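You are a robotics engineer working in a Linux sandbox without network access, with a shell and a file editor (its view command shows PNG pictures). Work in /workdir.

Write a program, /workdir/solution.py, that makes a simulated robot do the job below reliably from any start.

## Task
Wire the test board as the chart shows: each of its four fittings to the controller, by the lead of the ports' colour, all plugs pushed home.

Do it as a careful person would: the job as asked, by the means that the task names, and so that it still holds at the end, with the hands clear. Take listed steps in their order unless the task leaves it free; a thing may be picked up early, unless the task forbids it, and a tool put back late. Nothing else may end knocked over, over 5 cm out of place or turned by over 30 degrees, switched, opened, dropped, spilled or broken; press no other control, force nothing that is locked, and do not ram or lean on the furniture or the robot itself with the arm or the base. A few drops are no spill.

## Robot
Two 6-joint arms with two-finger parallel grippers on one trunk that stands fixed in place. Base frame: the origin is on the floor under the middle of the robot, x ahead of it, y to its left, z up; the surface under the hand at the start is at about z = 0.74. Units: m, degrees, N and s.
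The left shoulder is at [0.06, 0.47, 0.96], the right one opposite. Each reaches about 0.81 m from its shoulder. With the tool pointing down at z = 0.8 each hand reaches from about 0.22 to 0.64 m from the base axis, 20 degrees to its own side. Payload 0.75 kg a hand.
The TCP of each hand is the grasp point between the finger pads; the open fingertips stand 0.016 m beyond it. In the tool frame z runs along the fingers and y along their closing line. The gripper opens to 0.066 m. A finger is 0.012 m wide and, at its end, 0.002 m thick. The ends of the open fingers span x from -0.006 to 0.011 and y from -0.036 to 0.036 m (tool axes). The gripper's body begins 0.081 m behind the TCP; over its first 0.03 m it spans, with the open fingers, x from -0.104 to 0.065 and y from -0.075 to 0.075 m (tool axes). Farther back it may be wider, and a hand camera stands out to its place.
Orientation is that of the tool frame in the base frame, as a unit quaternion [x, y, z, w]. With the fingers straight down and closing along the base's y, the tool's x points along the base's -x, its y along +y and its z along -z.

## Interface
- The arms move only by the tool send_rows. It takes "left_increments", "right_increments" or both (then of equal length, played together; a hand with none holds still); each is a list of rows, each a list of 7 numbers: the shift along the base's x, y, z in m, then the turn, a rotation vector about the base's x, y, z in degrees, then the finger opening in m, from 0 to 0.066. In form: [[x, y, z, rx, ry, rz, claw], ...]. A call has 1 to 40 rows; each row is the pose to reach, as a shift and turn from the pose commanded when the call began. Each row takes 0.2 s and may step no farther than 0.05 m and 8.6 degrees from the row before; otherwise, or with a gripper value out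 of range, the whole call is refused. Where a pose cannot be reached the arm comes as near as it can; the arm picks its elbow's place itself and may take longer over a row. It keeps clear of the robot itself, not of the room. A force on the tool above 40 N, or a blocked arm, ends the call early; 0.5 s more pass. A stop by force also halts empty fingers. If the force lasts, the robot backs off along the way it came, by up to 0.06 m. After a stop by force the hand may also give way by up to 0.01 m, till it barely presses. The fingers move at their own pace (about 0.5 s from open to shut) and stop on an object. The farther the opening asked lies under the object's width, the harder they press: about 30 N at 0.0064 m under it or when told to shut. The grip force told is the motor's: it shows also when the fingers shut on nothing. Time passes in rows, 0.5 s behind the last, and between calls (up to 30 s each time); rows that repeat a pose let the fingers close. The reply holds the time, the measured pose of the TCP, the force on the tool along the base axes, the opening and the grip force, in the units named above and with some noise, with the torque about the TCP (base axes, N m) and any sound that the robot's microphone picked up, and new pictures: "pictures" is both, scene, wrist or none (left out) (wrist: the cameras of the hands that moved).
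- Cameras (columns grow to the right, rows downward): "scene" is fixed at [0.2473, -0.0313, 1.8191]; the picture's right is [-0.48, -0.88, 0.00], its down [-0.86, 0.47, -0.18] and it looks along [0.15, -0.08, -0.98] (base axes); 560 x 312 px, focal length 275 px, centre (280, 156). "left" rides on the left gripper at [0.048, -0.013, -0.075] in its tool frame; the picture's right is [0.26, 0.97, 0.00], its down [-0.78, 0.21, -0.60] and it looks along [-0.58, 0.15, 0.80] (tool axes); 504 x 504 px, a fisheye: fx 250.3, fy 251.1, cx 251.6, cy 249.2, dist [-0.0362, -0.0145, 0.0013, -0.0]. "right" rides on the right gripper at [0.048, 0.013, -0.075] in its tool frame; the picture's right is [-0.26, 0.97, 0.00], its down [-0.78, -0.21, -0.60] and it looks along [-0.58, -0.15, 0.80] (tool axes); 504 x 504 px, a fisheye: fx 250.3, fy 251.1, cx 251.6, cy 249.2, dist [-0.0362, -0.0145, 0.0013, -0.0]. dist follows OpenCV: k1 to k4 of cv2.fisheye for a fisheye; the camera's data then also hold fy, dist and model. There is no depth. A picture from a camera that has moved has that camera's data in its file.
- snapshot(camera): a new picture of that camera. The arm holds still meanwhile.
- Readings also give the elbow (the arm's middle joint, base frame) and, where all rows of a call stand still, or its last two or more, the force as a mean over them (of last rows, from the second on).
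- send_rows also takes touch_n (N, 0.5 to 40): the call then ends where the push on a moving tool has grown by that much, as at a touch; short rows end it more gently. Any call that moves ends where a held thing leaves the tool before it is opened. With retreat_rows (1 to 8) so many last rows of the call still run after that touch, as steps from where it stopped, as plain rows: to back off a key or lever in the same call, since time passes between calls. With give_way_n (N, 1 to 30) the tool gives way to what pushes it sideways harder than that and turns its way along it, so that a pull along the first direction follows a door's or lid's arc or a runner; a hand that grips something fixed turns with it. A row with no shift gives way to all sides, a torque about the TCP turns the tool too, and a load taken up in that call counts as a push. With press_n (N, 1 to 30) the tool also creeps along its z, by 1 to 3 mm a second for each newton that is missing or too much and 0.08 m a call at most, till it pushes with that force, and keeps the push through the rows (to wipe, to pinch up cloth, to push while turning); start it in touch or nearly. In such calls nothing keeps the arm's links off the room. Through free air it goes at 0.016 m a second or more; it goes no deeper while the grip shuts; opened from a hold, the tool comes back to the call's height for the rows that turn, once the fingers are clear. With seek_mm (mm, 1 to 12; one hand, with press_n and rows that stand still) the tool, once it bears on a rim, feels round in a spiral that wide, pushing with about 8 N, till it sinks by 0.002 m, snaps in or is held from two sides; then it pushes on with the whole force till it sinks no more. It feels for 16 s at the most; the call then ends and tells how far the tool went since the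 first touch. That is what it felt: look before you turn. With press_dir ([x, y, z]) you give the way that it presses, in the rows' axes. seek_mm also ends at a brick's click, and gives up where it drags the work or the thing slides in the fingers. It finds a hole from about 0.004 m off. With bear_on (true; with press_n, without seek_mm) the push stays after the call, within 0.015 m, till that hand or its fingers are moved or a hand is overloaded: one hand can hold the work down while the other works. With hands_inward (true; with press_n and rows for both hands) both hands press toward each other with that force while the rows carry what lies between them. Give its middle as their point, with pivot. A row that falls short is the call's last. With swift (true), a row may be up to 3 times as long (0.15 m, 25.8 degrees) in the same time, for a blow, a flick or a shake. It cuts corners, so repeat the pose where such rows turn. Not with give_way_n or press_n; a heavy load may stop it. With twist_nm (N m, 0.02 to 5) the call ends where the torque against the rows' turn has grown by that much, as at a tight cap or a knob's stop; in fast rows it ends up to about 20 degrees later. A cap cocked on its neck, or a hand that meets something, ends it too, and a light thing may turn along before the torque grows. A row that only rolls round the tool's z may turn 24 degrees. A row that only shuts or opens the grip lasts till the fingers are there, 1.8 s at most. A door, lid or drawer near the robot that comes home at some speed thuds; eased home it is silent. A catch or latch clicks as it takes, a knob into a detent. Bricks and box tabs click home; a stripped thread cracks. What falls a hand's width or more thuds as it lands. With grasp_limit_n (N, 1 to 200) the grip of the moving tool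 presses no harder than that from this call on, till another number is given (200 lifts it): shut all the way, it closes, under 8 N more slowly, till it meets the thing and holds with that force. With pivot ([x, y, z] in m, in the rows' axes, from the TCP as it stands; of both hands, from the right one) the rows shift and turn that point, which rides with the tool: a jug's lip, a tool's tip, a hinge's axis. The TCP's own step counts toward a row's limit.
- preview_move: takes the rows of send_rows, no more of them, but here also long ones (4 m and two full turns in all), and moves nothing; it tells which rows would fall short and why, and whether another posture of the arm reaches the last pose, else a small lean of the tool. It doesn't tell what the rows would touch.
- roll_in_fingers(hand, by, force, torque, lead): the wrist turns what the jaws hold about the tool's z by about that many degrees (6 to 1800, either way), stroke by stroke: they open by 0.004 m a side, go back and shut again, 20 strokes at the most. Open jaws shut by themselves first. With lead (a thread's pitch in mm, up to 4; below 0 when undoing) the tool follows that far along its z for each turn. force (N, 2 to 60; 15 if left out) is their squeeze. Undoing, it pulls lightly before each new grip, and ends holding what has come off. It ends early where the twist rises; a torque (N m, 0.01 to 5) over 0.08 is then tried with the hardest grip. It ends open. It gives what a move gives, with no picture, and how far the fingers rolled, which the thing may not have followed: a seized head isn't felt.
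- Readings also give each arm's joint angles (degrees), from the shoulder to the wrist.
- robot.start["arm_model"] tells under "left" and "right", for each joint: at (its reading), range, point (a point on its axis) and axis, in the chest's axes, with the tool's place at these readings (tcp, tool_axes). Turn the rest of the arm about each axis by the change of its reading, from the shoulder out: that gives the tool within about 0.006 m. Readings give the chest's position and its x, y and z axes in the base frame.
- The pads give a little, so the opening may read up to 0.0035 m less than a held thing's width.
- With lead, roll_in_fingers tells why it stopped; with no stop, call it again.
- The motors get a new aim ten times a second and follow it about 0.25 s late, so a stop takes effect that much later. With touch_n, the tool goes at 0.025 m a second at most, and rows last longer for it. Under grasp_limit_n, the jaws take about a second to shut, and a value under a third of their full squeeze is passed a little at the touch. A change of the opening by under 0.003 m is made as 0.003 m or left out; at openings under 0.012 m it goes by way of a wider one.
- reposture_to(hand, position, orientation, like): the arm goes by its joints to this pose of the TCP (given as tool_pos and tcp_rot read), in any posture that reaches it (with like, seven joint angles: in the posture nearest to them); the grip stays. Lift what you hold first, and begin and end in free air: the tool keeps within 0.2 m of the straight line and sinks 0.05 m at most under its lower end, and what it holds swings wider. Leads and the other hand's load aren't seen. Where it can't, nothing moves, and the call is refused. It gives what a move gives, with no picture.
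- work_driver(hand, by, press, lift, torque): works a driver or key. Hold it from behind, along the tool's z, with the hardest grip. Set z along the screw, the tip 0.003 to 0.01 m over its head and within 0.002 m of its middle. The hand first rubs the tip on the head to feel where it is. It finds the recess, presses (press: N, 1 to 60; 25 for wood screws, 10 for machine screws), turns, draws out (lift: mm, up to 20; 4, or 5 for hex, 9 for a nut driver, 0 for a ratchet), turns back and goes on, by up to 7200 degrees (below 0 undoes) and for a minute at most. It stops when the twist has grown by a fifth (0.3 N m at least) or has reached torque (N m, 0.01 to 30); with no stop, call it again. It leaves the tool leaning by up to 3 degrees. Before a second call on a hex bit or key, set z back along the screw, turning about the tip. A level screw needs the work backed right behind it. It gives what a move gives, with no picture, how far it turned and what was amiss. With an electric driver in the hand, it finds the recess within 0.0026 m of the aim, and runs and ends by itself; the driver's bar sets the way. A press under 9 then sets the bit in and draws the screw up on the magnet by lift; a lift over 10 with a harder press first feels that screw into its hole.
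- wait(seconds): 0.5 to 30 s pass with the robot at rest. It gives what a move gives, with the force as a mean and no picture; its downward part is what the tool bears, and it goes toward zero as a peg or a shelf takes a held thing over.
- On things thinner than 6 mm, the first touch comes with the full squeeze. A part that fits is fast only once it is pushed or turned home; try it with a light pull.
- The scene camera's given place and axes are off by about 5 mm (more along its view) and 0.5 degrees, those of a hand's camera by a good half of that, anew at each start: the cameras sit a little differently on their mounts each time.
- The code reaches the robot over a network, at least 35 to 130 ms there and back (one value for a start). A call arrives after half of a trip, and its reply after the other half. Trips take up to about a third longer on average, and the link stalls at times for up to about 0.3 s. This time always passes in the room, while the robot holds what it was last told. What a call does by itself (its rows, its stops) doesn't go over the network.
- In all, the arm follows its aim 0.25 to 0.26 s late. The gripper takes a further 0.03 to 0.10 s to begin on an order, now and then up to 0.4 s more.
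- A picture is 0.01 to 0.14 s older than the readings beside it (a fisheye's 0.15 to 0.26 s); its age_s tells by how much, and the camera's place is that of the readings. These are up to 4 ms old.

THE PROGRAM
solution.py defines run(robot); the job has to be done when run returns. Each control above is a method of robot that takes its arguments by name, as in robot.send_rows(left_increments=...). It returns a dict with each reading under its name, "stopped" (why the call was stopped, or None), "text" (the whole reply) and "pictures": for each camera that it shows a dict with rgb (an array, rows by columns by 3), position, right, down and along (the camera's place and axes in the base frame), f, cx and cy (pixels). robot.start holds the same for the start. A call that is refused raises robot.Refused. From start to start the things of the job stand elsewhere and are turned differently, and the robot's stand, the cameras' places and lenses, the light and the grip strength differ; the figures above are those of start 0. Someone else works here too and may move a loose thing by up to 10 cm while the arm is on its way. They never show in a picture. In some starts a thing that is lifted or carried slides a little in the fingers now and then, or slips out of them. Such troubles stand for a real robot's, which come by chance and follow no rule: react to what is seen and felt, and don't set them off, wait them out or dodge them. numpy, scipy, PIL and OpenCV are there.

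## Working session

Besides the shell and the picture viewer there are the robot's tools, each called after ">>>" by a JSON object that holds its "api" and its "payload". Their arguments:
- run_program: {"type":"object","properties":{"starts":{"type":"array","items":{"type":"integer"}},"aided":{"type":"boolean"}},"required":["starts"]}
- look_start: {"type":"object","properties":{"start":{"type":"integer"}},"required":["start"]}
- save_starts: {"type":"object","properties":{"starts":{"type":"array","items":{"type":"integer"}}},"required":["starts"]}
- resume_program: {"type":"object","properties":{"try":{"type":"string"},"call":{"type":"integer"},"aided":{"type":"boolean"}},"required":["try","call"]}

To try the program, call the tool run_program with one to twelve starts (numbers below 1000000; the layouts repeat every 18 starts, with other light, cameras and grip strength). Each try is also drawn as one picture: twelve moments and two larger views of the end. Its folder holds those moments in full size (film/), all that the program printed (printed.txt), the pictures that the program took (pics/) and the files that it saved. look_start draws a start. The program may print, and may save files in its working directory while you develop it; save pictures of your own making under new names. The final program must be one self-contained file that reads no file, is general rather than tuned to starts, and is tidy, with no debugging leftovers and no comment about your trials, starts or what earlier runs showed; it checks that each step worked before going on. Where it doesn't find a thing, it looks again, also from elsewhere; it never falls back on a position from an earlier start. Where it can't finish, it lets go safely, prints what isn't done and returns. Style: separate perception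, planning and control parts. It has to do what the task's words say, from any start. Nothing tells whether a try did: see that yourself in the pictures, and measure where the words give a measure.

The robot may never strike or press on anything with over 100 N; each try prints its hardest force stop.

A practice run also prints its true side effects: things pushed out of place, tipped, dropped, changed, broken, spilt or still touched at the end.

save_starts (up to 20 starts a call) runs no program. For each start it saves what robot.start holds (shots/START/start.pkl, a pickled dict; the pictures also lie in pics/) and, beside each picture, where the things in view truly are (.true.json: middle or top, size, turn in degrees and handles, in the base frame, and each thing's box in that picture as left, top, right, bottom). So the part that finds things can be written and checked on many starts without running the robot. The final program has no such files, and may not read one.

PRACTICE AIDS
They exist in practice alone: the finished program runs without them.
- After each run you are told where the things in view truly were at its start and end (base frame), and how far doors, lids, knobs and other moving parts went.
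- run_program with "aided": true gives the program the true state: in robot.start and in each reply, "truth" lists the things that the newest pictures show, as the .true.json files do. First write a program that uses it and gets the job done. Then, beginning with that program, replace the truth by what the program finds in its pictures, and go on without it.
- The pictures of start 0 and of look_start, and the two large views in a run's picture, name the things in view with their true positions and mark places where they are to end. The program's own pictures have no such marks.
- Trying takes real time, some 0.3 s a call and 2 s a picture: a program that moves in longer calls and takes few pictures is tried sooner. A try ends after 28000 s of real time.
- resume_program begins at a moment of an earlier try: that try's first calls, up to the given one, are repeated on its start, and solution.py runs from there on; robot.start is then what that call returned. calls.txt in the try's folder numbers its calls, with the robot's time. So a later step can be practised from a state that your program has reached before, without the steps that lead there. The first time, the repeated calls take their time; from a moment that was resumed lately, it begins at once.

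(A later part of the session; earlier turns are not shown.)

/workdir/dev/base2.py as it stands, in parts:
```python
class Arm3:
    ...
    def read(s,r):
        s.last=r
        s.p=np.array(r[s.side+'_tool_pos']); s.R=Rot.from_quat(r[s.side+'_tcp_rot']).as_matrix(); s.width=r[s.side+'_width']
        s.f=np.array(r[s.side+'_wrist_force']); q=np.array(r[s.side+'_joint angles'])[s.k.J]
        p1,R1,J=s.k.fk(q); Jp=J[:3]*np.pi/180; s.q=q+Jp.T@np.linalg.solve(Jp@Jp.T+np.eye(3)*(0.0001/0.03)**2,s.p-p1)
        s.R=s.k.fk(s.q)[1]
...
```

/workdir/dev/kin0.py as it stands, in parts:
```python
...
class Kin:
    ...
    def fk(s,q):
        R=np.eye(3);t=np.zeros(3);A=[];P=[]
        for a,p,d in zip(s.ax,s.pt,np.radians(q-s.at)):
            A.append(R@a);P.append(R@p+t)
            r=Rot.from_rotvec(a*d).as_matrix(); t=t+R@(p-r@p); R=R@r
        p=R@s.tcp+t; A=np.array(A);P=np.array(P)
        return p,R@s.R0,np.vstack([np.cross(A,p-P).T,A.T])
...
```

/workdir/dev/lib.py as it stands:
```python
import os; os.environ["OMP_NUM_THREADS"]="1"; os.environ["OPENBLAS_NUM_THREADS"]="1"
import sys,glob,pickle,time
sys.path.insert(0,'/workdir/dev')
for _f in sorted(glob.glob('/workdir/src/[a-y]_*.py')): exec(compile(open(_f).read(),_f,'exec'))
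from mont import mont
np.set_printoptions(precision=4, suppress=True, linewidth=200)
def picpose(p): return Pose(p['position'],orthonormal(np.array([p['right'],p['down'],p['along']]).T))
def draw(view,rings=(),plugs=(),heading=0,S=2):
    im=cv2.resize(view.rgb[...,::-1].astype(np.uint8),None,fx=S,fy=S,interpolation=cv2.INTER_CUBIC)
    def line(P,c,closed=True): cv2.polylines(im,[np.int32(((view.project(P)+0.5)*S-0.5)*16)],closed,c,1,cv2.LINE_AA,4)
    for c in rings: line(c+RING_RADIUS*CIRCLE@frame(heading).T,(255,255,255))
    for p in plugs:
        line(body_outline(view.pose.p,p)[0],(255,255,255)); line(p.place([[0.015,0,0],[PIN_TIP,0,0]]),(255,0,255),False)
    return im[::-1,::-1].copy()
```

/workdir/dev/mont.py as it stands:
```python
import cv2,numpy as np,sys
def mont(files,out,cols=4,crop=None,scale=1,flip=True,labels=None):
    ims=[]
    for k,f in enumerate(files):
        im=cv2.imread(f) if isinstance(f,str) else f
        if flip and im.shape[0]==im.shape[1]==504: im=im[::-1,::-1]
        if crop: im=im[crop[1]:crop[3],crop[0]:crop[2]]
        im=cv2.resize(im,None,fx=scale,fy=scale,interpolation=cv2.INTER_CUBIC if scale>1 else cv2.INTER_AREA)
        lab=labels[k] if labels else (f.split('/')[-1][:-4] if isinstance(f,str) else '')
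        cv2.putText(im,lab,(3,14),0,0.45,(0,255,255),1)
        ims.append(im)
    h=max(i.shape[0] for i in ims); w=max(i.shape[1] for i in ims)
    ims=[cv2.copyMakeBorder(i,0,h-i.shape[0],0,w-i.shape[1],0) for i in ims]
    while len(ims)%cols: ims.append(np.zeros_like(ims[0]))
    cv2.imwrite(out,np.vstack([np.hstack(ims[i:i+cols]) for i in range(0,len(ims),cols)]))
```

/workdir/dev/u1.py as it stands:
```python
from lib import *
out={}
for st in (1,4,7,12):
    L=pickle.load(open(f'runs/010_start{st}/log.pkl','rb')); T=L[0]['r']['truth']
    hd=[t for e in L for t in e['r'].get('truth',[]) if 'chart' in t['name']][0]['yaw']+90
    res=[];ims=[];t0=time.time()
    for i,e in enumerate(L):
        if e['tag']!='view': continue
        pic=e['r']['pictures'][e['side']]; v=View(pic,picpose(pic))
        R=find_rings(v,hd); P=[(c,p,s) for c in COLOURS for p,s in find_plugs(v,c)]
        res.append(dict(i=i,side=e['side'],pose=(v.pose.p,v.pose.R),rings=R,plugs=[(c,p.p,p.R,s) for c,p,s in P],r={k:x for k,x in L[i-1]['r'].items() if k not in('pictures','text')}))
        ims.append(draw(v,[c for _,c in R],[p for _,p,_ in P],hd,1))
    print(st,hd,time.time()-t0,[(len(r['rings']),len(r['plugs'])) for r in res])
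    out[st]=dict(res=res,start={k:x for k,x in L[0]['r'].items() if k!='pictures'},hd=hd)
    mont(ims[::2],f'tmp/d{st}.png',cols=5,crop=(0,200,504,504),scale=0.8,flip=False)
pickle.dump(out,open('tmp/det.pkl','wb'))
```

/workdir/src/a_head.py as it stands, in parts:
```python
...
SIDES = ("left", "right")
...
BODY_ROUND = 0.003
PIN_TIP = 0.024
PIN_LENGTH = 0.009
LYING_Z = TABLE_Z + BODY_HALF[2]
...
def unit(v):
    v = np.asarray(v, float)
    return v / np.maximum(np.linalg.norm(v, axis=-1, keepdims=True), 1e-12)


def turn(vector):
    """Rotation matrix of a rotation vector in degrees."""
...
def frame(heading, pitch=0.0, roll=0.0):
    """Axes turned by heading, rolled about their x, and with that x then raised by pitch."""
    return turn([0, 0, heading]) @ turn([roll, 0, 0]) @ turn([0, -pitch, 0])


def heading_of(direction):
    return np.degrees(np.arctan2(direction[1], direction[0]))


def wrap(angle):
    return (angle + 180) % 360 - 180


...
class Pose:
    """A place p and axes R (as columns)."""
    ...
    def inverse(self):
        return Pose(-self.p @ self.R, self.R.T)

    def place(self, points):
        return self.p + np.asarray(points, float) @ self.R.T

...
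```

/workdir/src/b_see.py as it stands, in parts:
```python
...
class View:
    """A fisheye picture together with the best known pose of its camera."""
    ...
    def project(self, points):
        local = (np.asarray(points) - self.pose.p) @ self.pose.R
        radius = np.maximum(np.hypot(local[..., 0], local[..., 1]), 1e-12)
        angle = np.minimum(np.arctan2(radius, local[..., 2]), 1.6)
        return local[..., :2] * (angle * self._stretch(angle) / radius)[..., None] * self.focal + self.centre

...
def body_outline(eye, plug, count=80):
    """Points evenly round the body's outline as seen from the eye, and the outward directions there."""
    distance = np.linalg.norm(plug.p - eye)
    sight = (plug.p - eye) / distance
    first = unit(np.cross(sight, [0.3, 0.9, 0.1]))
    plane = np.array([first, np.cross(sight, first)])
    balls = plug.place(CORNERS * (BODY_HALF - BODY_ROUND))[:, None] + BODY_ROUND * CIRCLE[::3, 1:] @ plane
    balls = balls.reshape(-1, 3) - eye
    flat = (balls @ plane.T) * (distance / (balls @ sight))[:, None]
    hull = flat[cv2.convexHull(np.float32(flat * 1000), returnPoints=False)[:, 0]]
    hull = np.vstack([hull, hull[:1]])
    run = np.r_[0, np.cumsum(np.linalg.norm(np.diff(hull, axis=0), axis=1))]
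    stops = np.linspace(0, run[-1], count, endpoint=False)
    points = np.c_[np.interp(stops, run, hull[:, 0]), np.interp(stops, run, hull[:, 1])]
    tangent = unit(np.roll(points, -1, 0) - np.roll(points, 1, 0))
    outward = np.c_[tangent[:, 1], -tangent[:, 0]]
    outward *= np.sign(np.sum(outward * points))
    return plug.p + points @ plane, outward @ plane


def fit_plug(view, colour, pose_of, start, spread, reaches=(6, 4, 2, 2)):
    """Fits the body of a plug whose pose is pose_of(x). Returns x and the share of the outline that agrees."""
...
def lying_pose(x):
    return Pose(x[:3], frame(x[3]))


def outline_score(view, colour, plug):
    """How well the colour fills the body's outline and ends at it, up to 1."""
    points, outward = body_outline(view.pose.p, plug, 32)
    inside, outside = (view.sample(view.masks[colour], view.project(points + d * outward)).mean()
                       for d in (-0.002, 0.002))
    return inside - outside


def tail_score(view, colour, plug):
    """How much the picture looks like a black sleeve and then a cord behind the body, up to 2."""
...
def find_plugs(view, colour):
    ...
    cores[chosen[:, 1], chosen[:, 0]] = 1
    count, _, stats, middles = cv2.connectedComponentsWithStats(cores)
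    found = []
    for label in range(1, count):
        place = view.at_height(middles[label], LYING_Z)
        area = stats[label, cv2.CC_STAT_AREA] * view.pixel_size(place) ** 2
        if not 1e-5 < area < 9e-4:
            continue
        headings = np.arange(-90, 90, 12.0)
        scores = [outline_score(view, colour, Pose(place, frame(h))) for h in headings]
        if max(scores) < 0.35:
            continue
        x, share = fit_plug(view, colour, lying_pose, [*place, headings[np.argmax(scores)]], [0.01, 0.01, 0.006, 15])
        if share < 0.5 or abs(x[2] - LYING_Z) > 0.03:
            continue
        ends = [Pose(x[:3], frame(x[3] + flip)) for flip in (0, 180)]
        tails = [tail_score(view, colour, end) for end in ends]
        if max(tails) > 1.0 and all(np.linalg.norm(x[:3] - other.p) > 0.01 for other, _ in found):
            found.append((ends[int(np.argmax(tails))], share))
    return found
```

View /workdir/tmp/d4.png

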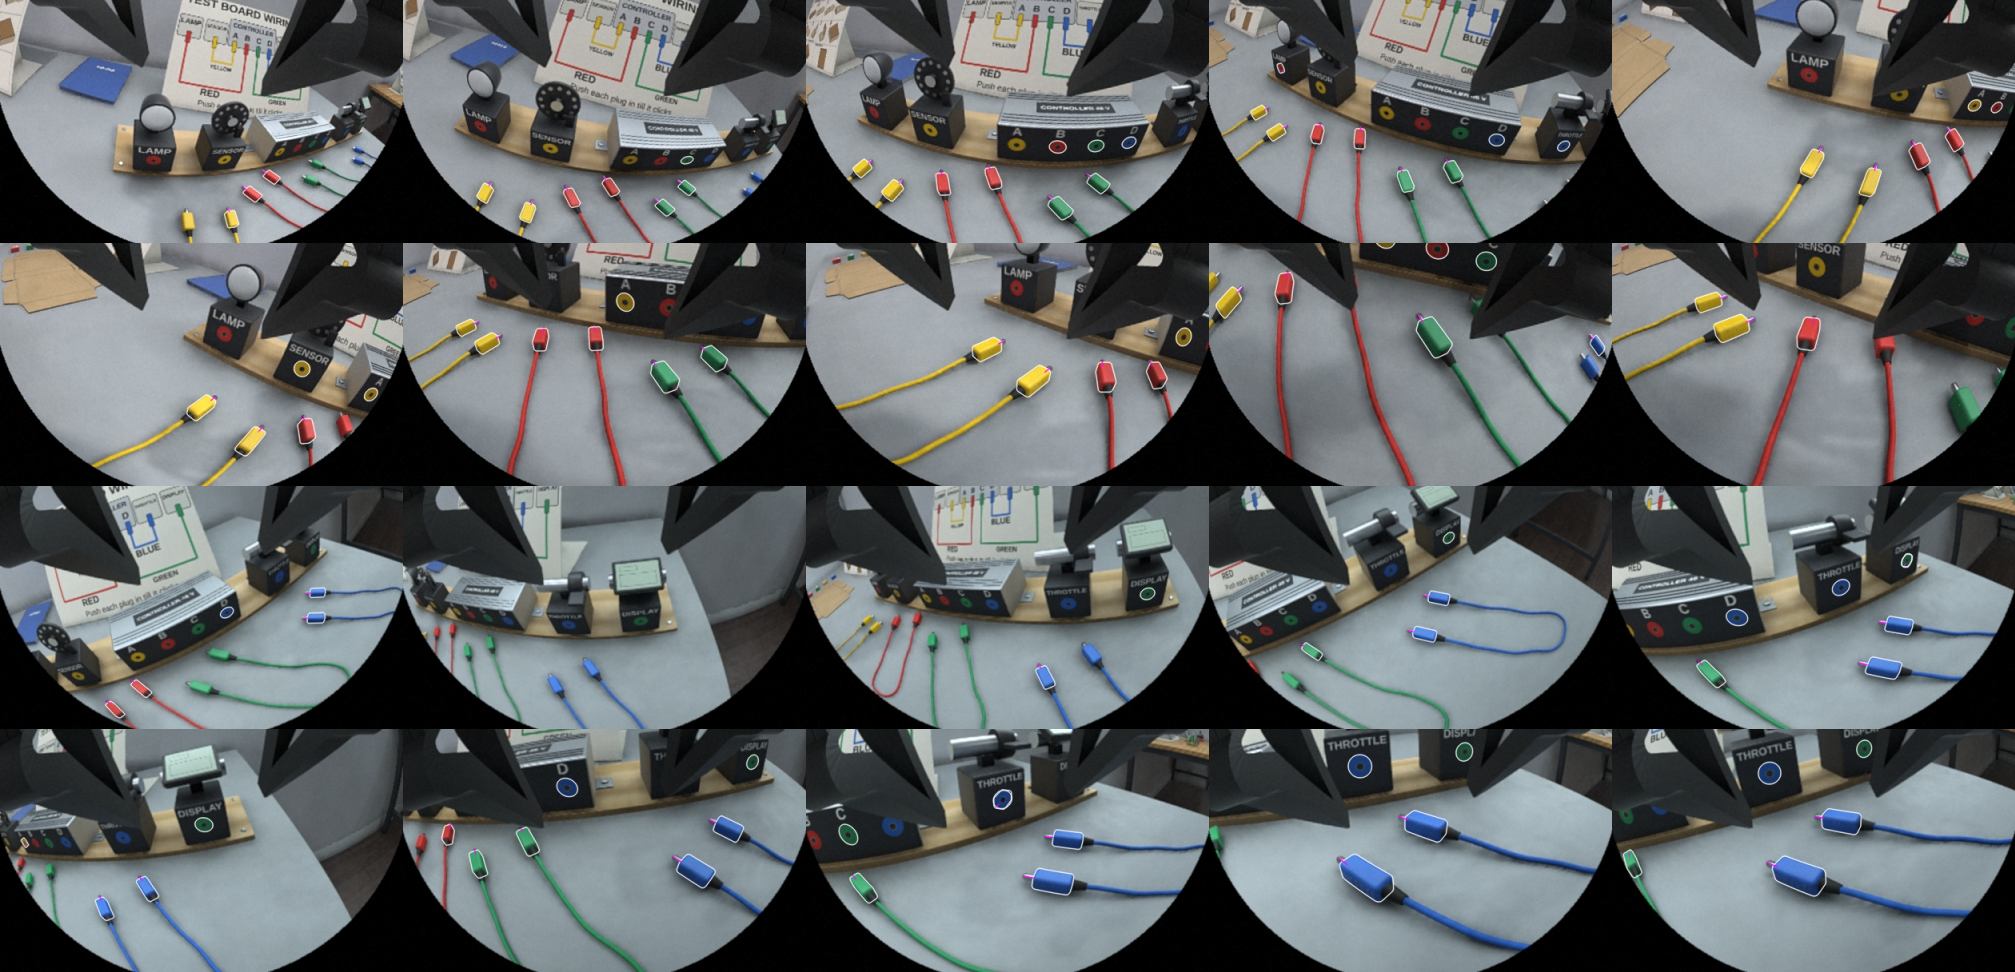

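```bash
cd /workdir; sed -i "s/hd=\[t for e in L.*/hd=0/" dev/u1.py; python3 dev/u1.py | cut -c1-30
cat > dev/u3.py <<'E'
from lib import *
from kin0 import Kin
D=pickle.load(open('tmp/det.pkl','rb'))
OFF=np.array([.30,.19,.075,.025,-.025,-.075,-.19,-.30]); CO=['red','yellow','yellow','red','green','blue','blue','green']
ALL={}
for st,d in D.items():
    T=[t for t in d['start']['truth'] if 'plug' in t['name']]
    ys=[c[1]-OFF[k] for r in d['res'] for col,c in r['rings'] for k in range(8) if CO[k]==col]
    yc=max(np.arange(-.2,.3,.005),key=lambda y:np.sum(np.abs(np.array(ys)-y)<.02))
    xc=np.median([c[0] for r in d['res'] for col,c in r['rings']])
    obs=[]
    for vi,r in enumerate(d['res']):
        C=Pose(*r['pose']).inverse()
        for col,c in r['rings']:
            k=min((k for k in range(8) if CO[k]==col),key=lambda k:abs(c[1]-yc-OFF[k])); obs.append((vi,k,C.place(c),None))
        for col,p,R,s in r['plugs']:
            ks=[k for k,t in enumerate(T) if col in t['name'] and np.linalg.norm(p-t['centre'])<0.028]
            if ks and s>0.8: obs.append((vi,8+ks[0],C.place(p),C.R@R[:,0]))
            elif not ks: print('false',st,vi,col,p,s)
    PL=np.array([np.array(t['centre'])+0.001*frame(t['yaw']+90)[:,0] for t in T])
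    n=len(d['res']); vi=np.array([o[0] for o in obs]); li=np.array([o[1] for o in obs]); X=np.array([o[2] for o in obs])
    P0=np.array([r['pose'][0] for r in d['res']]); R0=np.array([r['pose'][1] for r in d['res']])
    def unpack(x):
        L=np.vstack([np.c_[np.full(8,xc),yc+OFF,np.full(8,PORT_Z)],PL])+x[:3*(8+len(T))].reshape(-1,3)*.001; c=x[3*(8+len(T)):].reshape(-1,6)
        return L,P0+c[:,:3]*.001,Rotation.from_rotvec(c[:,3:],degrees=True).as_matrix()@R0,c
    def res(x):
        L,P,R,c=unpack(x); Y=np.einsum('ni,nij->nj',L[li]-P[vi],R[vi])
        return np.r_[((unit(Y)-unit(X))*250/0.3).ravel(),(L[8:]-PL).ravel()/.0004,c[:,:3].ravel()/15,c[:,3:].ravel()/6]
    s=least_squares(res,np.zeros(3*(8+len(T))+6*n),loss='soft_l1',max_nfev=25); L,P,R,c=unpack(s.x)
    Y=np.einsum('ni,nij->nj',L[li]-P[vi],R[vi]); e=np.linalg.norm(unit(Y)-unit(X),axis=1)*250; dr=np.linalg.norm(X,axis=1)/np.linalg.norm(Y,axis=1)-1
    print(st,'px med',np.median(e).round(2),'90%',np.percentile(e,90).round(2)); print((L[:8]*1000).T.round(1))
    cnt=np.bincount(vi,minlength=n); good=cnt[vi]>=5; rg=np.linalg.norm(Y,axis=1)
    for nm,m in(('ring',li<8),('plug',li>=8)):
        for lo,hi in((0,.15),(.15,.22),(.22,.3),(.3,.5)):
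            k=m&good&(rg>lo)&(rg<hi)
            if k.sum(): print(' ',nm,lo,hi,k.sum(),'range err %',(100*np.median(dr[k])).round(1),(100*dr[k].std()).round(1),end=';')
        print()
    ALL[st]=dict(obs=obs,L=L,P=P,R=R,c=c,cnt=cnt,PL=PL,T=T)
pickle.dump(ALL,open('tmp/ba.pkl','wb'))
E
python3 dev/u3.py
```

```text
1 0 31.013715982437134 [(2, 5)
4 0 31.83598804473877 [(1, 3),
7 0 25.57866334915161 [(3, 5),
12 0 28.954895734786987 [(2, 3
false 1 0 red [0.481  0.1058 0.7299] 1.0
false 1 0 red [0.4907 0.0403 0.7296] 1.0
false 1 1 yellow [0.4808 0.2193 0.7202] 1.0
false 1 1 red [0.4921 0.12   0.7227] 0.9375
false 1 1 red [0.5009 0.0572 0.7248] 1.0
false 1 1 green [0.4218 0.0199 0.7335] 1.0
false 1 1 green [ 0.4423 -0.0412  0.7326] 1.0
false 1 2 red [0.4915 0.1246 0.719 ] 1.0
false 1 2 red [0.4973 0.0626 0.7269] 0.925
false 1 2 green [ 0.4388 -0.0362  0.7352] 1.0
false 1 2 blue [ 0.5483 -0.1268  0.7225] 0.9375
false 1 3 yellow [0.4322 0.3043 0.7184] 0.9
false 1 3 green [ 0.4322 -0.0243  0.7212] 1.0
false 1 4 blue [ 0.5445 -0.1078  0.7439] 0.875
false 1 4 blue [ 0.5453 -0.1759  0.7416] 0.8875
false 1 5 red [0.492  0.1319 0.7249] 0.8875
false 1 5 red [0.501  0.0689 0.727 ] 0.9125
false 1 5 green [ 0.4429 -0.0298  0.7332] 1.0
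false 1 6 green [ 0.4421 -0.0232  0.7347] 0.925
false 1 6 blue [ 0.5383 -0.1639  0.7411] 0.875
false 1 6 blue [ 0.54   -0.1     0.7415] 0.85
false 1 7 yellow [0.4291 0.2966 0.7268] 0.8875
false 1 7 blue [ 0.5283 -0.1678  0.7311] 0.8875
false 1 7 blue [ 0.5334 -0.1053  0.7283] 0.875
false 1 8 red [0.4993 0.1335 0.7379] 0.8875
false 1 8 red [0.5126 0.0689 0.7347] 0.9125
false 1 10 red [0.5057 0.1375 0.7501] 0.875
false 1 11 blue [ 0.5293 -0.1548  0.7482] 0.825
false 1 11 blue [ 0.5365 -0.0942  0.7454] 0.8
false 1 12 green [0.4372 0.039  0.7312] 0.7625
false 1 12 blue [ 0.5364 -0.0936  0.7524] 0.825
false 1 14 red [0.5074 0.0819 0.7531] 0.85
false 1 15 blue [ 0.5369 -0.0924  0.7428] 0.85
false 1 16 blue [ 0.5824 -0.0136  0.7612] 0.6375
false 1 20 red [0.4829 0.1404 0.7213] 0.9125
false 1 21 green [ 0.414  -0.002   0.7176] 0.975
false 1 22 red [0.4794 0.0907 0.7176] 0.975
false 1 22 red [0.4726 0.1534 0.7174] 1.0
false 1 22 blue [ 0.5086 -0.1586  0.7209] 0.8875
false 1 23 red [0.4781 0.0876 0.7178] 1.0
false 1 23 red [0.4711 0.148  0.7192] 1.0
false 1 23 blue [ 0.5065 -0.1607  0.7209] 0.975
false 1 24 green [ 0.4264 -0.0126  0.7196] 0.975
false 1 34 blue [0.6001 0.0272 0.7486] 0.85
1 px med 0.34 90% 1.05
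[[ 543.9  545.3  545.8  545.9  546.6  547.5  548.6  547.7]
 [ 355.9  247.3  133.6   84.1   34.9  -14.5 -129.3 -239.9]
 [ 774.9  775.9  776.6  776.8  776.7  776.3  777.2  778.9]]
  ring 0.15 0.22 3 range err % 0.5 0.7;  ring 0.22 0.3 58 range err % -0.9 2.1;  ring 0.3 0.5 31 range err % -3.9 2.1;
  plug 0 0.15 7 range err % 4.5 1.8;  plug 0.15 0.22 24 range err % 3.3 2.0;  plug 0.22 0.3 55 range err % 4.7 1.9;  plug 0.3 0.5 24 range err % 6.2 2.2;
false 4 1 yellow [0.4027 0.2173 0.718 ] 1.0
false 4 1 green [0.4296 0.0251 0.7206] 1.0
false 4 2 red [0.4479 0.1726 0.7217] 1.0
false 4 2 red [0.4753 0.1165 0.7242] 1.0
false 4 3 yellow [0.3989 0.2368 0.7313] 1.0
false 4 3 yellow [0.4043 0.2999 0.7333] 1.0
false 4 3 blue [ 0.4112 -0.1614  0.7225] 1.0
false 4 3 blue [ 0.4486 -0.2134  0.7188] 1.0
false 4 5 red [0.4474 0.174  0.7241] 1.0
false 4 6 yellow [0.4038 0.2381 0.7381] 1.0
false 4 6 yellow [0.4088 0.3013 0.7395] 1.0
false 4 6 red [0.5521 0.4224 0.7316] 1.0
false 4 6 green [0.4472 0.047  0.7196] 0.95
false 4 7 red [0.4418 0.1839 0.7333] 0.875
false 4 7 green [0.4341 0.0442 0.724 ] 1.0
false 4 11 yellow [0.4085 0.3031 0.7443] 1.0
false 4 16 yellow [0.6313 0.3319 0.7172] 0.575
false 4 16 red [0.5841 0.4678 0.741 ] 0.7125
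false 4 17 red [0.4803 0.1299 0.7398] 0.7125
false 4 17 green [ 0.5253 -0.0016  0.7688] 0.575
false 4 19 green [ 0.493  -0.0411  0.7434] 0.7625
false 4 20 red [0.4448 0.1382 0.7184] 0.8875
false 4 20 red [0.4627 0.0775 0.734 ] 0.775
false 4 20 blue [ 0.401  -0.2035  0.7409] 1.0
false 4 20 blue [ 0.4363 -0.2578  0.7413] 1.0
false 4 21 green [0.4298 0.0042 0.7188] 0.85
false 4 21 blue [ 0.4063 -0.2015  0.7255] 1.0
false 4 21 blue [ 0.4388 -0.2522  0.7329] 1.0
false 4 23 red [0.4578 0.0835 0.7284] 0.85
false 4 23 blue [ 0.3965 -0.2029  0.7362] 1.0
false 4 23 blue [ 0.4322 -0.2549  0.7377] 1.0
false 4 25 blue [ 0.4024 -0.1833  0.726 ] 0.8625
false 4 25 blue [ 0.4437 -0.2365  0.7172] 0.975
false 4 26 green [ 0.4605 -0.0401  0.7206] 0.7875
false 4 26 blue [ 0.4019 -0.1931  0.7285] 1.0
false 4 26 blue [ 0.4344 -0.243   0.7353] 1.0
false 4 27 green [0.4312 0.0117 0.7194] 0.8625
false 4 27 green [ 0.4653 -0.0427  0.7252] 0.8375
false 4 27 blue [ 0.4028 -0.1923  0.7403] 1.0
false 4 27 blue [ 0.4371 -0.2435  0.7425] 1.0
false 4 28 green [ 0.4664 -0.0441  0.7348] 0.7875
false 4 28 green [ 0.5382 -0.3721  0.757 ] 0.95
false 4 29 red [0.4447 0.1511 0.7175] 0.875
false 4 29 red [0.4698 0.0919 0.7228] 0.85
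false 4 29 blue [ 0.438  -0.2424  0.7451] 1.0
false 4 30 yellow [0.5446 0.1316 0.7173] 0.8375
false 4 30 blue [ 0.4104 -0.1802  0.7233] 0.8375
false 4 31 green [0.4238 0.0312 0.7175] 0.85
false 4 31 blue [ 0.408  -0.1803  0.7212] 0.95
false 4 32 red [0.4764 0.0951 0.7219] 0.825
false 4 32 green [0.434  0.0146 0.7269] 0.8125
false 4 33 red [0.4536 0.1411 0.7319] 0.7875
false 4 33 red [0.4739 0.0829 0.7383] 0.825
false 4 33 red [0.5425 0.3216 0.7444] 0.975
false 4 33 green [0.4367 0.0059 0.74  ] 0.85
false 4 33 green [ 0.4719 -0.046   0.7423] 0.875
false 4 33 blue [ 0.4076 -0.1923  0.7537] 1.0
false 4 33 blue [ 0.4433 -0.249   0.7548] 1.0
false 4 34 green [ 0.4706 -0.0409  0.734 ] 0.7375
false 4 34 blue [ 0.5234 -0.2152  0.7705] 0.7125
false 4 35 blue [ 0.4195 -0.1845  0.7364] 0.75
false 4 35 blue [ 0.4526 -0.2368  0.7402] 0.825
false 4 38 green [ 0.4735 -0.038   0.7342] 0.675
false 4 39 green [ 0.4972 -0.0184  0.7369] 0.775
false 4 39 blue [ 0.4266 -0.1781  0.7448] 0.7625
4 px med 0.27 90% 1.08
[[ 500.1  499.1  497.6  498.   499.2  500.2  500.7  502.9]
 [ 304.6  197.1   83.6   34.   -16.5  -66.9 -181.8 -290.9]
 [ 774.2  775.3  776.6  776.4  775.6  774.5  774.3  773.2]]
  ring 0.15 0.22 9 range err % -0.6 1.4;  ring 0.22 0.3 52 range err % -1.6 1.9;  ring 0.3 0.5 11 range err % -4.2 1.6;
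  plug 0 0.15 2 range err % 2.8 0.2;  plug 0.15 0.22 33 range err % 3.4 2.0;  plug 0.22 0.3 32 range err % 5.1 1.5;  plug 0.3 0.5 10 range err % 5.2 0.7;
false 7 0 green [0.4294 0.0014 0.7208] 0.9875
false 7 1 green [ 0.4187 -0.0601  0.7197] 1.0
false 7 1 green [0.4295 0.0078 0.7219] 0.9625
false 7 2 green [ 0.4137 -0.0438  0.7261] 0.95
false 7 3 green [ 0.4146 -0.0335  0.7192] 1.0
false 7 3 blue [ 0.4046 -0.2238  0.7234] 0.9125
false 7 3 blue [ 0.4271 -0.1621  0.7236] 0.9
false 7 4 red [0.5382 0.5099 0.7243] 0.9625
false 7 5 blue [ 0.4296 -0.1767  0.725 ] 0.9375
false 7 19 blue [ 0.4112 -0.2388  0.7417] 1.0
false 7 19 blue [ 0.4354 -0.1794  0.7404] 0.9625
false 7 20 green [0.4184 0.01   0.7283] 0.8625
false 7 20 green [ 0.4162 -0.0558  0.7188] 0.9375
false 7 20 blue [ 0.4292 -0.1817  0.7335] 0.875
false 7 20 blue [ 0.407  -0.2399  0.7415] 0.8875
false 7 21 green [0.4156 0.0152 0.7216] 0.925
false 7 21 blue [ 0.4224 -0.1705  0.7321] 0.8625
false 7 21 blue [ 0.405  -0.2335  0.7299] 0.8875
false 7 22 green [0.4    0.0393 0.7228] 1.0
false 7 23 green [0.4145 0.0188 0.7207] 1.0
false 7 23 green [ 0.4068 -0.0463  0.7214] 1.0
false 7 23 blue [ 0.4269 -0.1765  0.725 ] 0.9
false 7 23 blue [ 0.4043 -0.2327  0.7364] 0.9
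false 7 24 red [0.3933 0.1493 0.7194] 1.0
false 7 24 red [0.3953 0.2065 0.7202] 1.0
false 7 27 red [0.3988 0.1951 0.7182] 1.0
false 7 27 blue [ 0.407  -0.2269  0.7411] 0.8875
false 7 30 blue [0.538  0.0972 0.7209] 1.0
false 7 33 blue [ 0.4105 -0.2231  0.7604] 0.8375
7 px med 0.17 90% 0.45
[[ 491.2  492.3  492.9  493.2  493.6  494.4  495.1  496.1]
 [ 408.   297.6  181.7  131.4   81.1   30.6  -85.4 -195.3]
 [ 780.9  780.4  780.   779.9  779.5  778.8  777.7  776.7]]
  ring 0.15 0.22 15 range err % -1.4 0.5;  ring 0.22 0.3 60 range err % -2.6 1.3;  ring 0.3 0.5 16 range err % -5.0 1.0;
  plug 0 0.15 4 range err % 0.4 0.3;  plug 0.15 0.22 38 range err % 1.5 1.4;  plug 0.22 0.3 52 range err % 3.9 2.1;  plug 0.3 0.5 20 range err % 4.4 1.6;
false 12 0 yellow [0.4101 0.208  0.7212] 1.0
false 12 1 yellow [0.3693 0.1596 0.7203] 1.0
false 12 2 green [ 0.4479 -0.1179  0.7193] 1.0
false 12 3 green [ 0.4482 -0.1726  0.72  ] 0.9625
false 12 3 green [ 0.4577 -0.1081  0.7189] 1.0
false 12 5 green [ 0.4429 -0.1168  0.726 ] 0.975
false 12 6 red [0.5672 0.3229 0.7403] 1.0
false 12 7 red [0.5786 0.3513 0.7179] 0.9875
false 12 20 red [ 0.3819 -0.0253  0.7224] 1.0
false 12 20 blue [ 0.4093 -0.2593  0.73  ] 1.0
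false 12 20 blue [ 0.4356 -0.3189  0.727 ] 1.0
false 12 21 red [ 0.3876 -0.0169  0.7227] 0.85
false 12 21 green [ 0.4371 -0.1151  0.7268] 0.85
false 12 21 blue [ 0.4164 -0.2559  0.7241] 1.0
false 12 21 blue [ 0.4414 -0.3139  0.7228] 1.0
false 12 22 red [0.3886 0.0206 0.7225] 0.8875
false 12 22 blue [ 0.446  -0.2861  0.7191] 0.8875
false 12 23 blue [ 0.4075 -0.2531  0.7311] 1.0
false 12 24 green [ 0.4521 -0.0974  0.7201] 0.8875
false 12 24 blue [ 0.449  -0.2978  0.7265] 0.8875
false 12 25 yellow [0.3833 0.1759 0.7333] 1.0
false 12 25 green [ 0.4453 -0.1627  0.7209] 0.9
false 12 25 blue [ 0.4487 -0.2996  0.73  ] 0.9
false 12 26 green [ 0.4431 -0.1096  0.7236] 0.8625
false 12 26 green [ 0.4294 -0.1719  0.7314] 0.85
false 12 26 blue [ 0.4168 -0.2494  0.7301] 1.0
false 12 26 blue [ 0.4425 -0.308   0.7272] 1.0
false 12 27 green [ 0.4361 -0.1766  0.7247] 0.85
false 12 27 blue [ 0.4161 -0.2493  0.7356] 1.0
false 12 27 blue [ 0.4419 -0.3084  0.7319] 1.0
false 12 28 green [ 0.4356 -0.1762  0.7379] 0.85
false 12 28 green [ 0.5128 -0.4361  0.7446] 0.9375
false 12 28 blue [ 0.4191 -0.2513  0.7404] 1.0
false 12 28 blue [ 0.4426 -0.3085  0.7396] 1.0
false 12 29 red [0.5684 0.312  0.7243] 1.0
false 12 29 green [ 0.4466 -0.1165  0.7265] 0.7875
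false 12 29 green [ 0.4336 -0.177   0.7328] 0.875
false 12 29 blue [ 0.4163 -0.2498  0.7387] 1.0
false 12 29 blue [ 0.4419 -0.3088  0.7359] 1.0
false 12 30 red [0.4232 0.0019 0.7293] 0.8625
false 12 30 green [ 0.4625 -0.1651  0.7293] 0.8875
false 12 30 green [ 0.4746 -0.1007  0.728 ] 0.9125
false 12 30 blue [ 0.4622 -0.3037  0.7358] 0.8375
false 12 32 green [ 0.4404 -0.1751  0.7389] 0.825
false 12 32 blue [ 0.4252 -0.2512  0.7405] 0.9875
false 12 32 blue [ 0.4496 -0.3093  0.7394] 1.0
false 12 33 green [ 0.4372 -0.1888  0.7383] 0.85
false 12 33 blue [ 0.4217 -0.2678  0.7394] 1.0
false 12 33 blue [ 0.4454 -0.3258  0.7401] 0.775
false 12 33 blue [ 0.5274 -0.1771  0.758 ] 0.9
false 12 34 green [ 0.4388 -0.1767  0.7411] 0.825
false 12 34 blue [ 0.4232 -0.2529  0.7424] 1.0
false 12 34 blue [ 0.4466 -0.3106  0.742 ] 1.0
false 12 35 green [ 0.4683 -0.1748  0.7414] 0.85
false 12 35 blue [ 0.4675 -0.3091  0.7467] 0.8375
false 12 35 blue [ 0.5428 -0.1401  0.7709] 0.9375
false 12 36 green [ 0.4599 -0.1149  0.7433] 0.825
false 12 36 blue [ 0.4329 -0.2511  0.7454] 0.875
false 12 36 blue [ 0.4585 -0.3106  0.744 ] 0.8
false 12 37 yellow [0.664  0.0894 0.7195] 0.6125
false 12 38 green [ 0.4586 -0.1164  0.7432] 0.8125
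false 12 38 green [ 0.4458 -0.1767  0.7453] 0.775
false 12 38 blue [ 0.4326 -0.2529  0.745 ] 0.8875
false 12 39 green [ 0.4976 -0.101   0.7471] 0.5625
false 12 39 blue [ 0.4763 -0.3072  0.7544] 0.7875
12 px med 0.25 90% 0.94
[[ 499.6  497.6  496.9  496.1  494.9  494.7  496.8  495. ]
 [ 253.6  142.5   26.5  -24.2  -74.6 -124.8 -239.6 -347. ]
 [ 779.   779.4  777.8  777.3  777.4  777.   774.8  776.1]]
  ring 0.15 0.22 5 range err % -1.6 0.6;  ring 0.22 0.3 48 range err % -2.6 1.5;  ring 0.3 0.5 12 range err % -3.8 0.9;
  plug 0 0.15 9 range err % 0.0 1.8;  plug 0.15 0.22 18 range err % 1.5 1.5;  plug 0.22 0.3 37 range err % 4.0 2.9;  plug 0.3 0.5 13 range err % 4.5 2.6;
```

```bash
cd /workdir; cat > dev/u4.py <<'E'
from lib import *
D=pickle.load(open('tmp/det.pkl','rb')); ims=[]
for st in D:
    L=pickle.load(open(f'runs/010_start{st}/log.pkl','rb'))
    c=[(np.linalg.norm(p-r['pose'][0]),r['i'],r['side'],col,p,R) for r in D[st]['res'] for col,p,R,s in r['plugs']]
    c.sort(key=lambda a:a[0])
    for d,i,side,col,p,R in c[:4]:
        pic=L[i]['r']['pictures'][side]; v=View(pic,picpose(pic)); S=4
        im=draw(v,[],[Pose(p,R)],0,S); u=(503-v.project(p))*S; u=u.astype(int)
        im=cv2.copyMakeBorder(im,300,300,300,300,0); ims.append(im[u[1]+90:u[1]+510,u[0]+90:u[0]+510].copy())
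mont(ims[:12],'tmp/m.png',cols=4,flip=False)
E
python3 dev/u4.py
```

```text
(no output)
```

View /workdir/tmp/m.png

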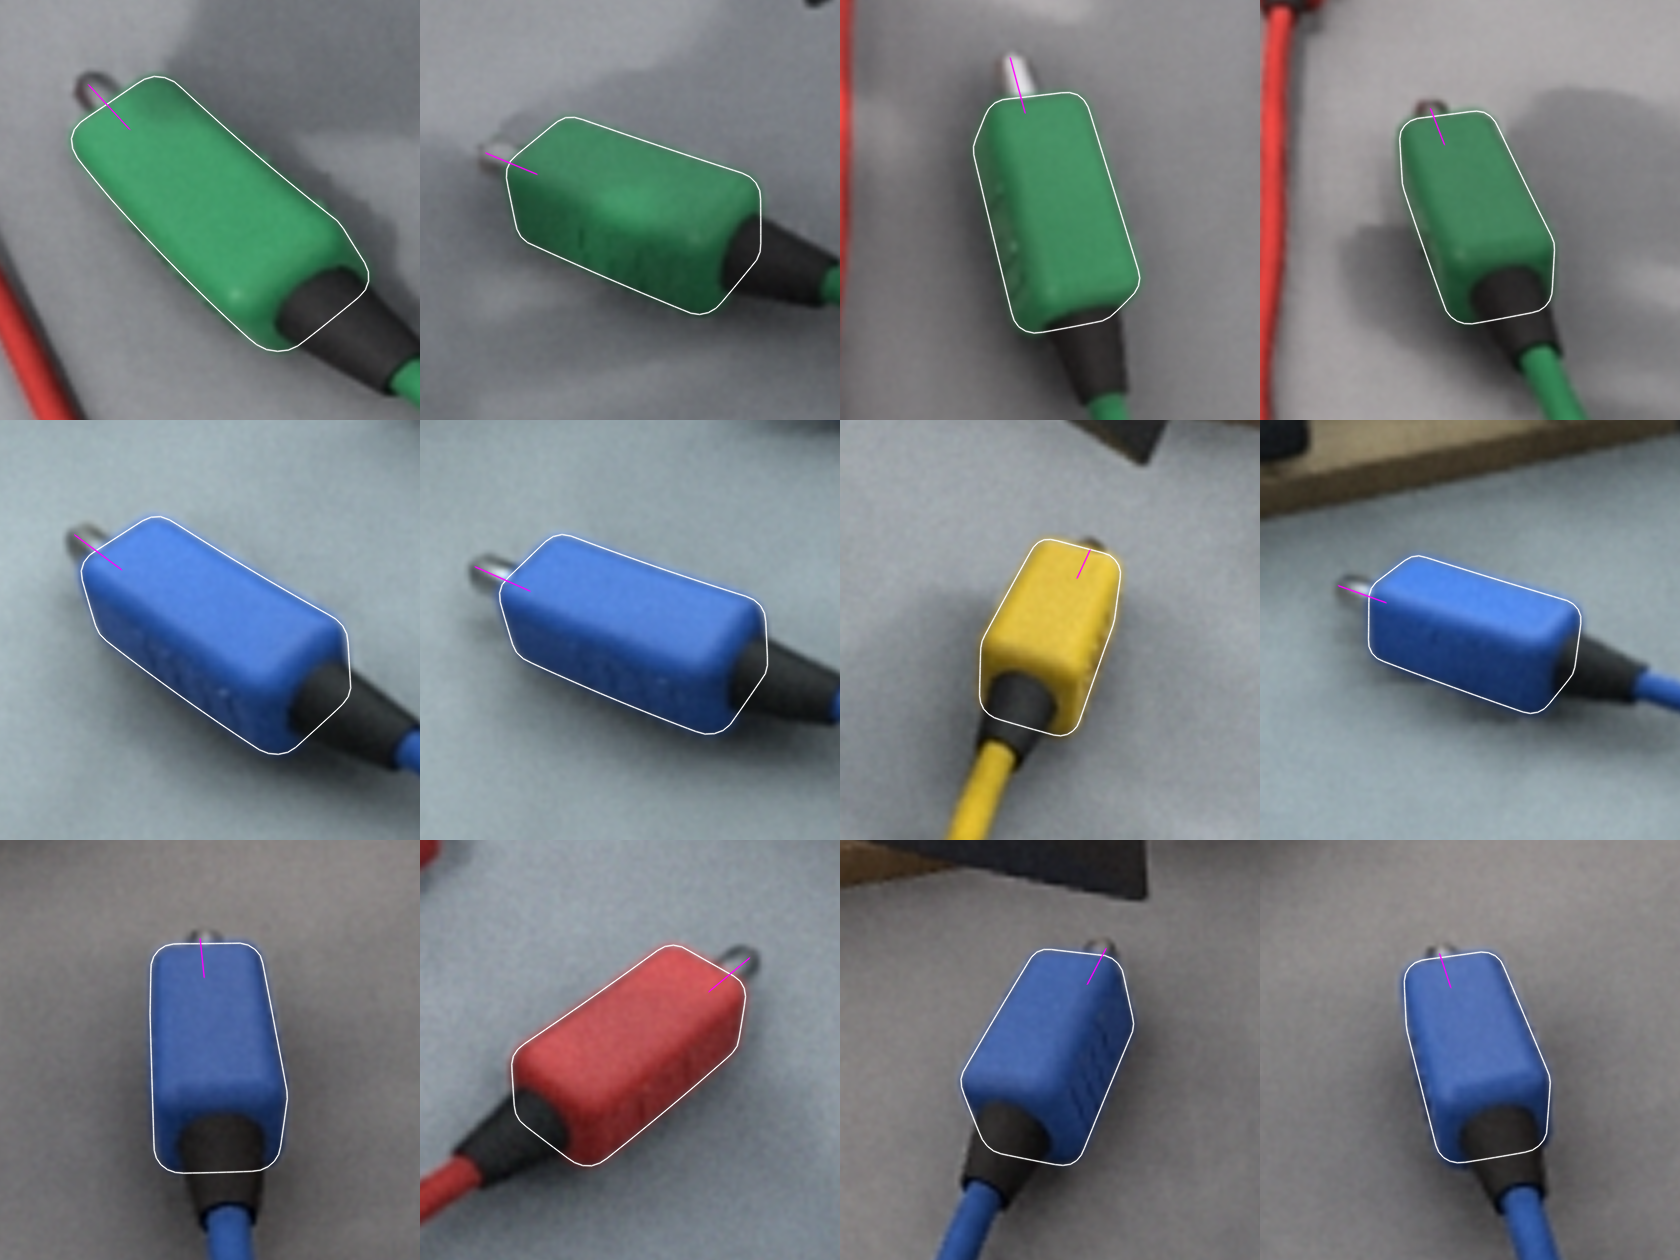

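```bash
cd /workdir; python3 - <<'E'
s=open('src/b_see.py').read()
s=s.replace('''    return plug.p + points @ plane, outward @ plane
''','''    points = plug.p + points @ plane
    rays = unit(points - eye)
    sleeve = plug.place(SLEEVE[:, :1] * [1, 0, 0]) - eye
    gaps = np.linalg.norm(sleeve - (rays @ sleeve.T)[..., None] * rays[:, None], axis=-1) - SLEEVE[:, 1]
    bare = gaps.min(1) > 0.0007
    return points[bare], outward[bare] @ plane
''')
s=s.replace('"""Points evenly round the body\'s outline as seen from the eye, and the outward directions there."""','"""Points round the body\'s outline as seen from the eye, but for the sleeve, and the outward directions."""')
s=s.replace("abs(x[2] - LYING_Z) > 0.03","abs(x[2] - LYING_Z) > 0.045")
s=s.replace('''        headings = np.arange(-90, 90, 12.0)
        scores = [outline_score(view, colour, Pose(place, frame(h))) for h in headings]
        if max(scores) < 0.35:
            continue
        x, share = fit_plug(view, colour, lying_pose, [*place, headings[np.argmax(scores)]], [0.01, 0.01, 0.006, 15])
        if share < 0.5 or abs(x[2] - LYING_Z) > 0.045:
            continue
        ends = [Pose(x[:3], frame(x[3] + flip)) for flip in (0, 180)]
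        tails = [tail_score(view, colour, end) for end in ends]
        if max(tails) > 1.0 and all(np.linalg.norm(x[:3] - other.p) > 0.01 for other, _ in found):
            found.append((ends[int(np.argmax(tails))], share))
''','''        headings = np.arange(-90, 90, 12.0)
        scores = [outline_score(view, colour, Pose(place, frame(h))) for h in headings]
        if max(scores) < 0.35:
            continue
        spread = [0.01, 0.01, 0.008, 15]
        x, _ = fit_plug(view, colour, lying_pose, [*place, headings[np.argmax(scores)]], spread, (6, 4))
        x = max((x + [0, 0, 0, flip] for flip in (0, 180)), key=lambda x: tail_score(view, colour, lying_pose(x)))
        x, share = fit_plug(view, colour, lying_pose, x, spread, (3, 2))
        plug = lying_pose(x)
        if share > 0.55 and abs(x[2] - LYING_Z) < 0.045 and tail_score(view, colour, plug) > 1.0:
            if all(np.linalg.norm(plug.p - other.p) > 0.01 for other, _ in found):
                found.append((plug, share))
''')
open('src/b_see.py','w').write(s)
s=open('src/a_head.py').read()
s=s.replace("PIN_TIP =","SLEEVE = np.array([[-0.016, 0.005], [-0.019, 0.0045], [-0.022, 0.004], [-0.025, 0.0032], [-0.029, 0.0022]])\nPIN_TIP =")
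open('src/a_head.py','w').write(s)
s=open('dev/u3.py').read()
s=s.replace("np.linalg.norm(p-t['centre'])<0.028]","np.linalg.norm(unit(p-r['pose'][0])-unit(t['centre']-r['pose'][0]))<0.11 and abs(wrap(heading_of(R[:,0])-t['yaw']-90))<25]; ks.sort(key=lambda k:np.linalg.norm(unit(p-r['pose'][0])-unit(T[k]['centre']-r['pose'][0])))")
s=s.replace("print('false',st,vi,col,p,s)","FA.append((st,vi,col,p,s))").replace("ALL={}","ALL={};FA=[]")+"\nprint(len(FA)); pickle.dump(FA,open('tmp/fa.pkl','wb'))\n"
s=s.replace("print((L[:8]*1000).T.round(1))","print((L[:8]*1000).T.round(1)) if 0 else 0")
open('dev/u3.py','w').write(s)
E
python3 dev/u1.py | cut -c1-20; python3 dev/u3.py
cat > dev/u5.py <<'E'
from lib import *
from kin0 import Kin
D=pickle.load(open('tmp/det.pkl','rb')); B=pickle.load(open('tmp/ba.pkl','rb'))
J=[0,1,3,4,5,6]
for st in D:
  b=B[st]; d=D[st]
  for side in SIDES:
    k=Kin(d['start'],side); O=[o for o in b['obs'] if d['res'][o[0]]['side']==side]
    vs=sorted({o[0] for o in O}); Q={v:np.array(d['res'][v]['r'][side+'_joint angles'])[J] for v in vs}
    TP={v:Pose(d['res'][v]['r'][side+'_tool_pos'],Rotation.from_quat(d['res'][v]['r'][side+'_tcp_rot']).as_matrix()) for v in vs}
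    JJ={v:k.fk(Q[v])[2] for v in vs}; F={v:k.fk(Q[v]) for v in vs}
    M={v:Pose(F[v][0],F[v][1]).inverse()@Pose(*d['res'][v]['pose']) for v in vs}
    vi=np.array([vs.index(o[0]) for o in O]); li=np.array([o[1] for o in O]); X=np.array([o[2] for o in O])
    qm=np.mean([Q[v] for v in vs],0)
    def grav(q):
        p,R,Jq=k.fk(q); a=Jq[3:].T; w=p-0.13*R[:,2]
        return (Jq[:3].T+np.cross(a,w-p))@[0,0,-1.]
    G={v:grav(Q[v]) for v in vs}
    out=[]
    for mode in ('off','grav','scale','all'):
        def res(x,full=False):
            L=b['L']+x[30:].reshape(-1,3)*.001; P=[];R=[]
            for v in vs:
                q=Q[v]+x[:6]
                if mode in('grav','all'): q=q+x[12:18]*G[v]/0.3
                if mode in('scale','all'): q=q+x[18:24]*(Q[v]-qm)/50
                p,r,_=k.fk(q); C=Pose(p,r)@M[v]@Pose(x[6:9]*.001,turn(x[9:12])); P.append(C.p);R.append(C.R)
            P=np.array(P);R=np.array(R); Y=np.einsum('ni,nij->nj',L[li]-P[vi],R[vi]); e=(unit(Y)-unit(X))*250
            if full: return np.linalg.norm(e,axis=1)
            return np.r_[e.ravel()/0.4,x[:6]/3,x[6:9]/3,x[9:12]/.5,x[12:30]/3,(L[8:]-b['PL']).ravel()/.0004,x[30:54]/5]
        s=least_squares(res,np.zeros(30+b['L'].size),loss='soft_l1',max_nfev=10); e=res(s.x,True); out.append((mode,np.median(e).round(2),np.percentile(e,90).round(2)))
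        if mode=='grav': xg=s.x
    print(st,side,' '.join(f'{m} {a} {c}' for m,a,c in out),'|',xg[:6].round(1),xg[6:12].round(1),xg[12:18].round(1))
E
python3 dev/u5.py
```

```text
1 0 25.3148095607757
4 0 29.5226099491119
7 0 29.7714715003967
12 0 27.510178565979
1 px med 0.48 90% 1.6
  ring 0.15 0.22 4 range err % 1.1 1.4;  ring 0.22 0.3 61 range err % -0.5 2.3;  ring 0.3 0.5 34 range err % -3.9 2.2;
  plug 0 0.15 9 range err % 6.5 1.4;  plug 0.15 0.22 28 range err % 3.9 1.8;  plug 0.22 0.3 73 range err % 4.2 2.0;  plug 0.3 0.5 57 range err % 6.5 1.9;
4 px med 0.26 90% 0.93
  ring 0.15 0.22 12 range err % -0.7 1.0;  ring 0.22 0.3 65 range err % -2.2 1.8;  ring 0.3 0.5 18 range err % -4.9 1.4;
  plug 0 0.15 2 range err % 2.2 1.1;  plug 0.15 0.22 32 range err % 3.2 2.5;  plug 0.22 0.3 69 range err % 5.0 4.1;  plug 0.3 0.5 49 range err % 6.1 2.9;
7 px med 0.15 90% 0.39
  ring 0.15 0.22 14 range err % -1.4 0.4;  ring 0.22 0.3 57 range err % -2.7 1.2;  ring 0.3 0.5 22 range err % -5.0 1.0;
  plug 0 0.15 5 range err % 0.5 0.6;  plug 0.15 0.22 35 range err % 1.4 0.9;  plug 0.22 0.3 58 range err % 3.2 2.7;  plug 0.3 0.5 39 range err % 5.4 3.8;
12 px med 0.26 90% 0.85
  ring 0.15 0.22 6 range err % -2.0 0.5;  ring 0.22 0.3 53 range err % -2.7 1.5;  ring 0.3 0.5 25 range err % -4.5 1.8;
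  plug 0 0.15 8 range err % 0.1 1.5;  plug 0.15 0.22 16 range err % 1.7 1.8;  plug 0.22 0.3 62 range err % 4.1 4.1;  plug 0.3 0.5 46 range err % 5.7 2.1;
89
1 left off 0.47 1.05 grav 0.91 1.82 scale 1.05 1.9 all 1.03 1.89 | [ 0.1 -1.2  1.1  0.9 -2.3 -3.7] [ 2.9  0.  -1.8  0.  -0.1  1.4] [-0.   0.3  0.   0.3  0.7  0. ]
1 right off 0.25 0.5 grav 0.35 0.74 scale 0.25 0.52 all 0.46 0.98 | [ 0.1 -0.1  0.2  0.2 -1.2  0. ] [-1.3  0.6  1.8  0.  -0.7  0.7] [ 0.   0.1 -0.2 -0.3 -0.2  0. ]
4 left off 0.36 0.9 grav 0.74 1.71 scale 0.57 1.35 all 0.45 0.83 | [ 0.4 -0.3 -0.3  0.6 -2.4 -0.8] [ 0.5 -0.2 -1.4  0.3  0.3  0.7] [-0.   0.   0.5  0.2  0.4 -0. ]
4 right off 0.78 1.56 grav 0.28 0.95 scale 0.69 1.48 all 0.48 1.01 | [ 1.3 -1.2  1.4 -1.  -3.4  1.9] [-0.1  1.  -2.3 -0.  -0.   0.1] [-0.   0.6 -0.8 -0.1 -0.6 -0. ]
7 left off 0.26 0.62 grav 0.24 0.59 scale 0.24 0.59 all 0.23 0.58 | [-0.   0.4 -0.1 -0.1 -0.1 -0.8] [ 0.9  3.9  4.8 -0.1 -0.1 -0.1] [ 0.  -0.1  0.   0.8 -0.2  0. ]
7 right off 0.85 1.81 grav 0.91 2.13 scale 1.02 3.12 all 0.9 2.25 | [ 1.3  0.   1.  -2.2 -2.3  2.6] [-0.4 -0.6 -0.6 -0.3 -1.8  2.3] [-0.   0.1 -0.6 -0.2  0.2 -0. ]
12 left off 0.5 1.23 grav 0.38 1.09 scale 0.35 1.11 all 0.36 1.09 | [-0.1  0.8 -0.8  1.   0.6  1.5] [-1.   0.1  1.6  0.2  0.  -0.2] [ 0.  -0.3  0.3 -0.9  0.4  0. ]
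12 right off 0.73 1.59 grav 0.74 2.0 scale 0.42 1.0 all 0.39 1.06 | [ 1.7 -0.7  1.6 -3.5 -2.8  0.3] [-0.3 -0.2 -0.8 -0.2 -0.3  0.4] [-0.   0.4 -0.7 -0.  -0.2  0. ]
```

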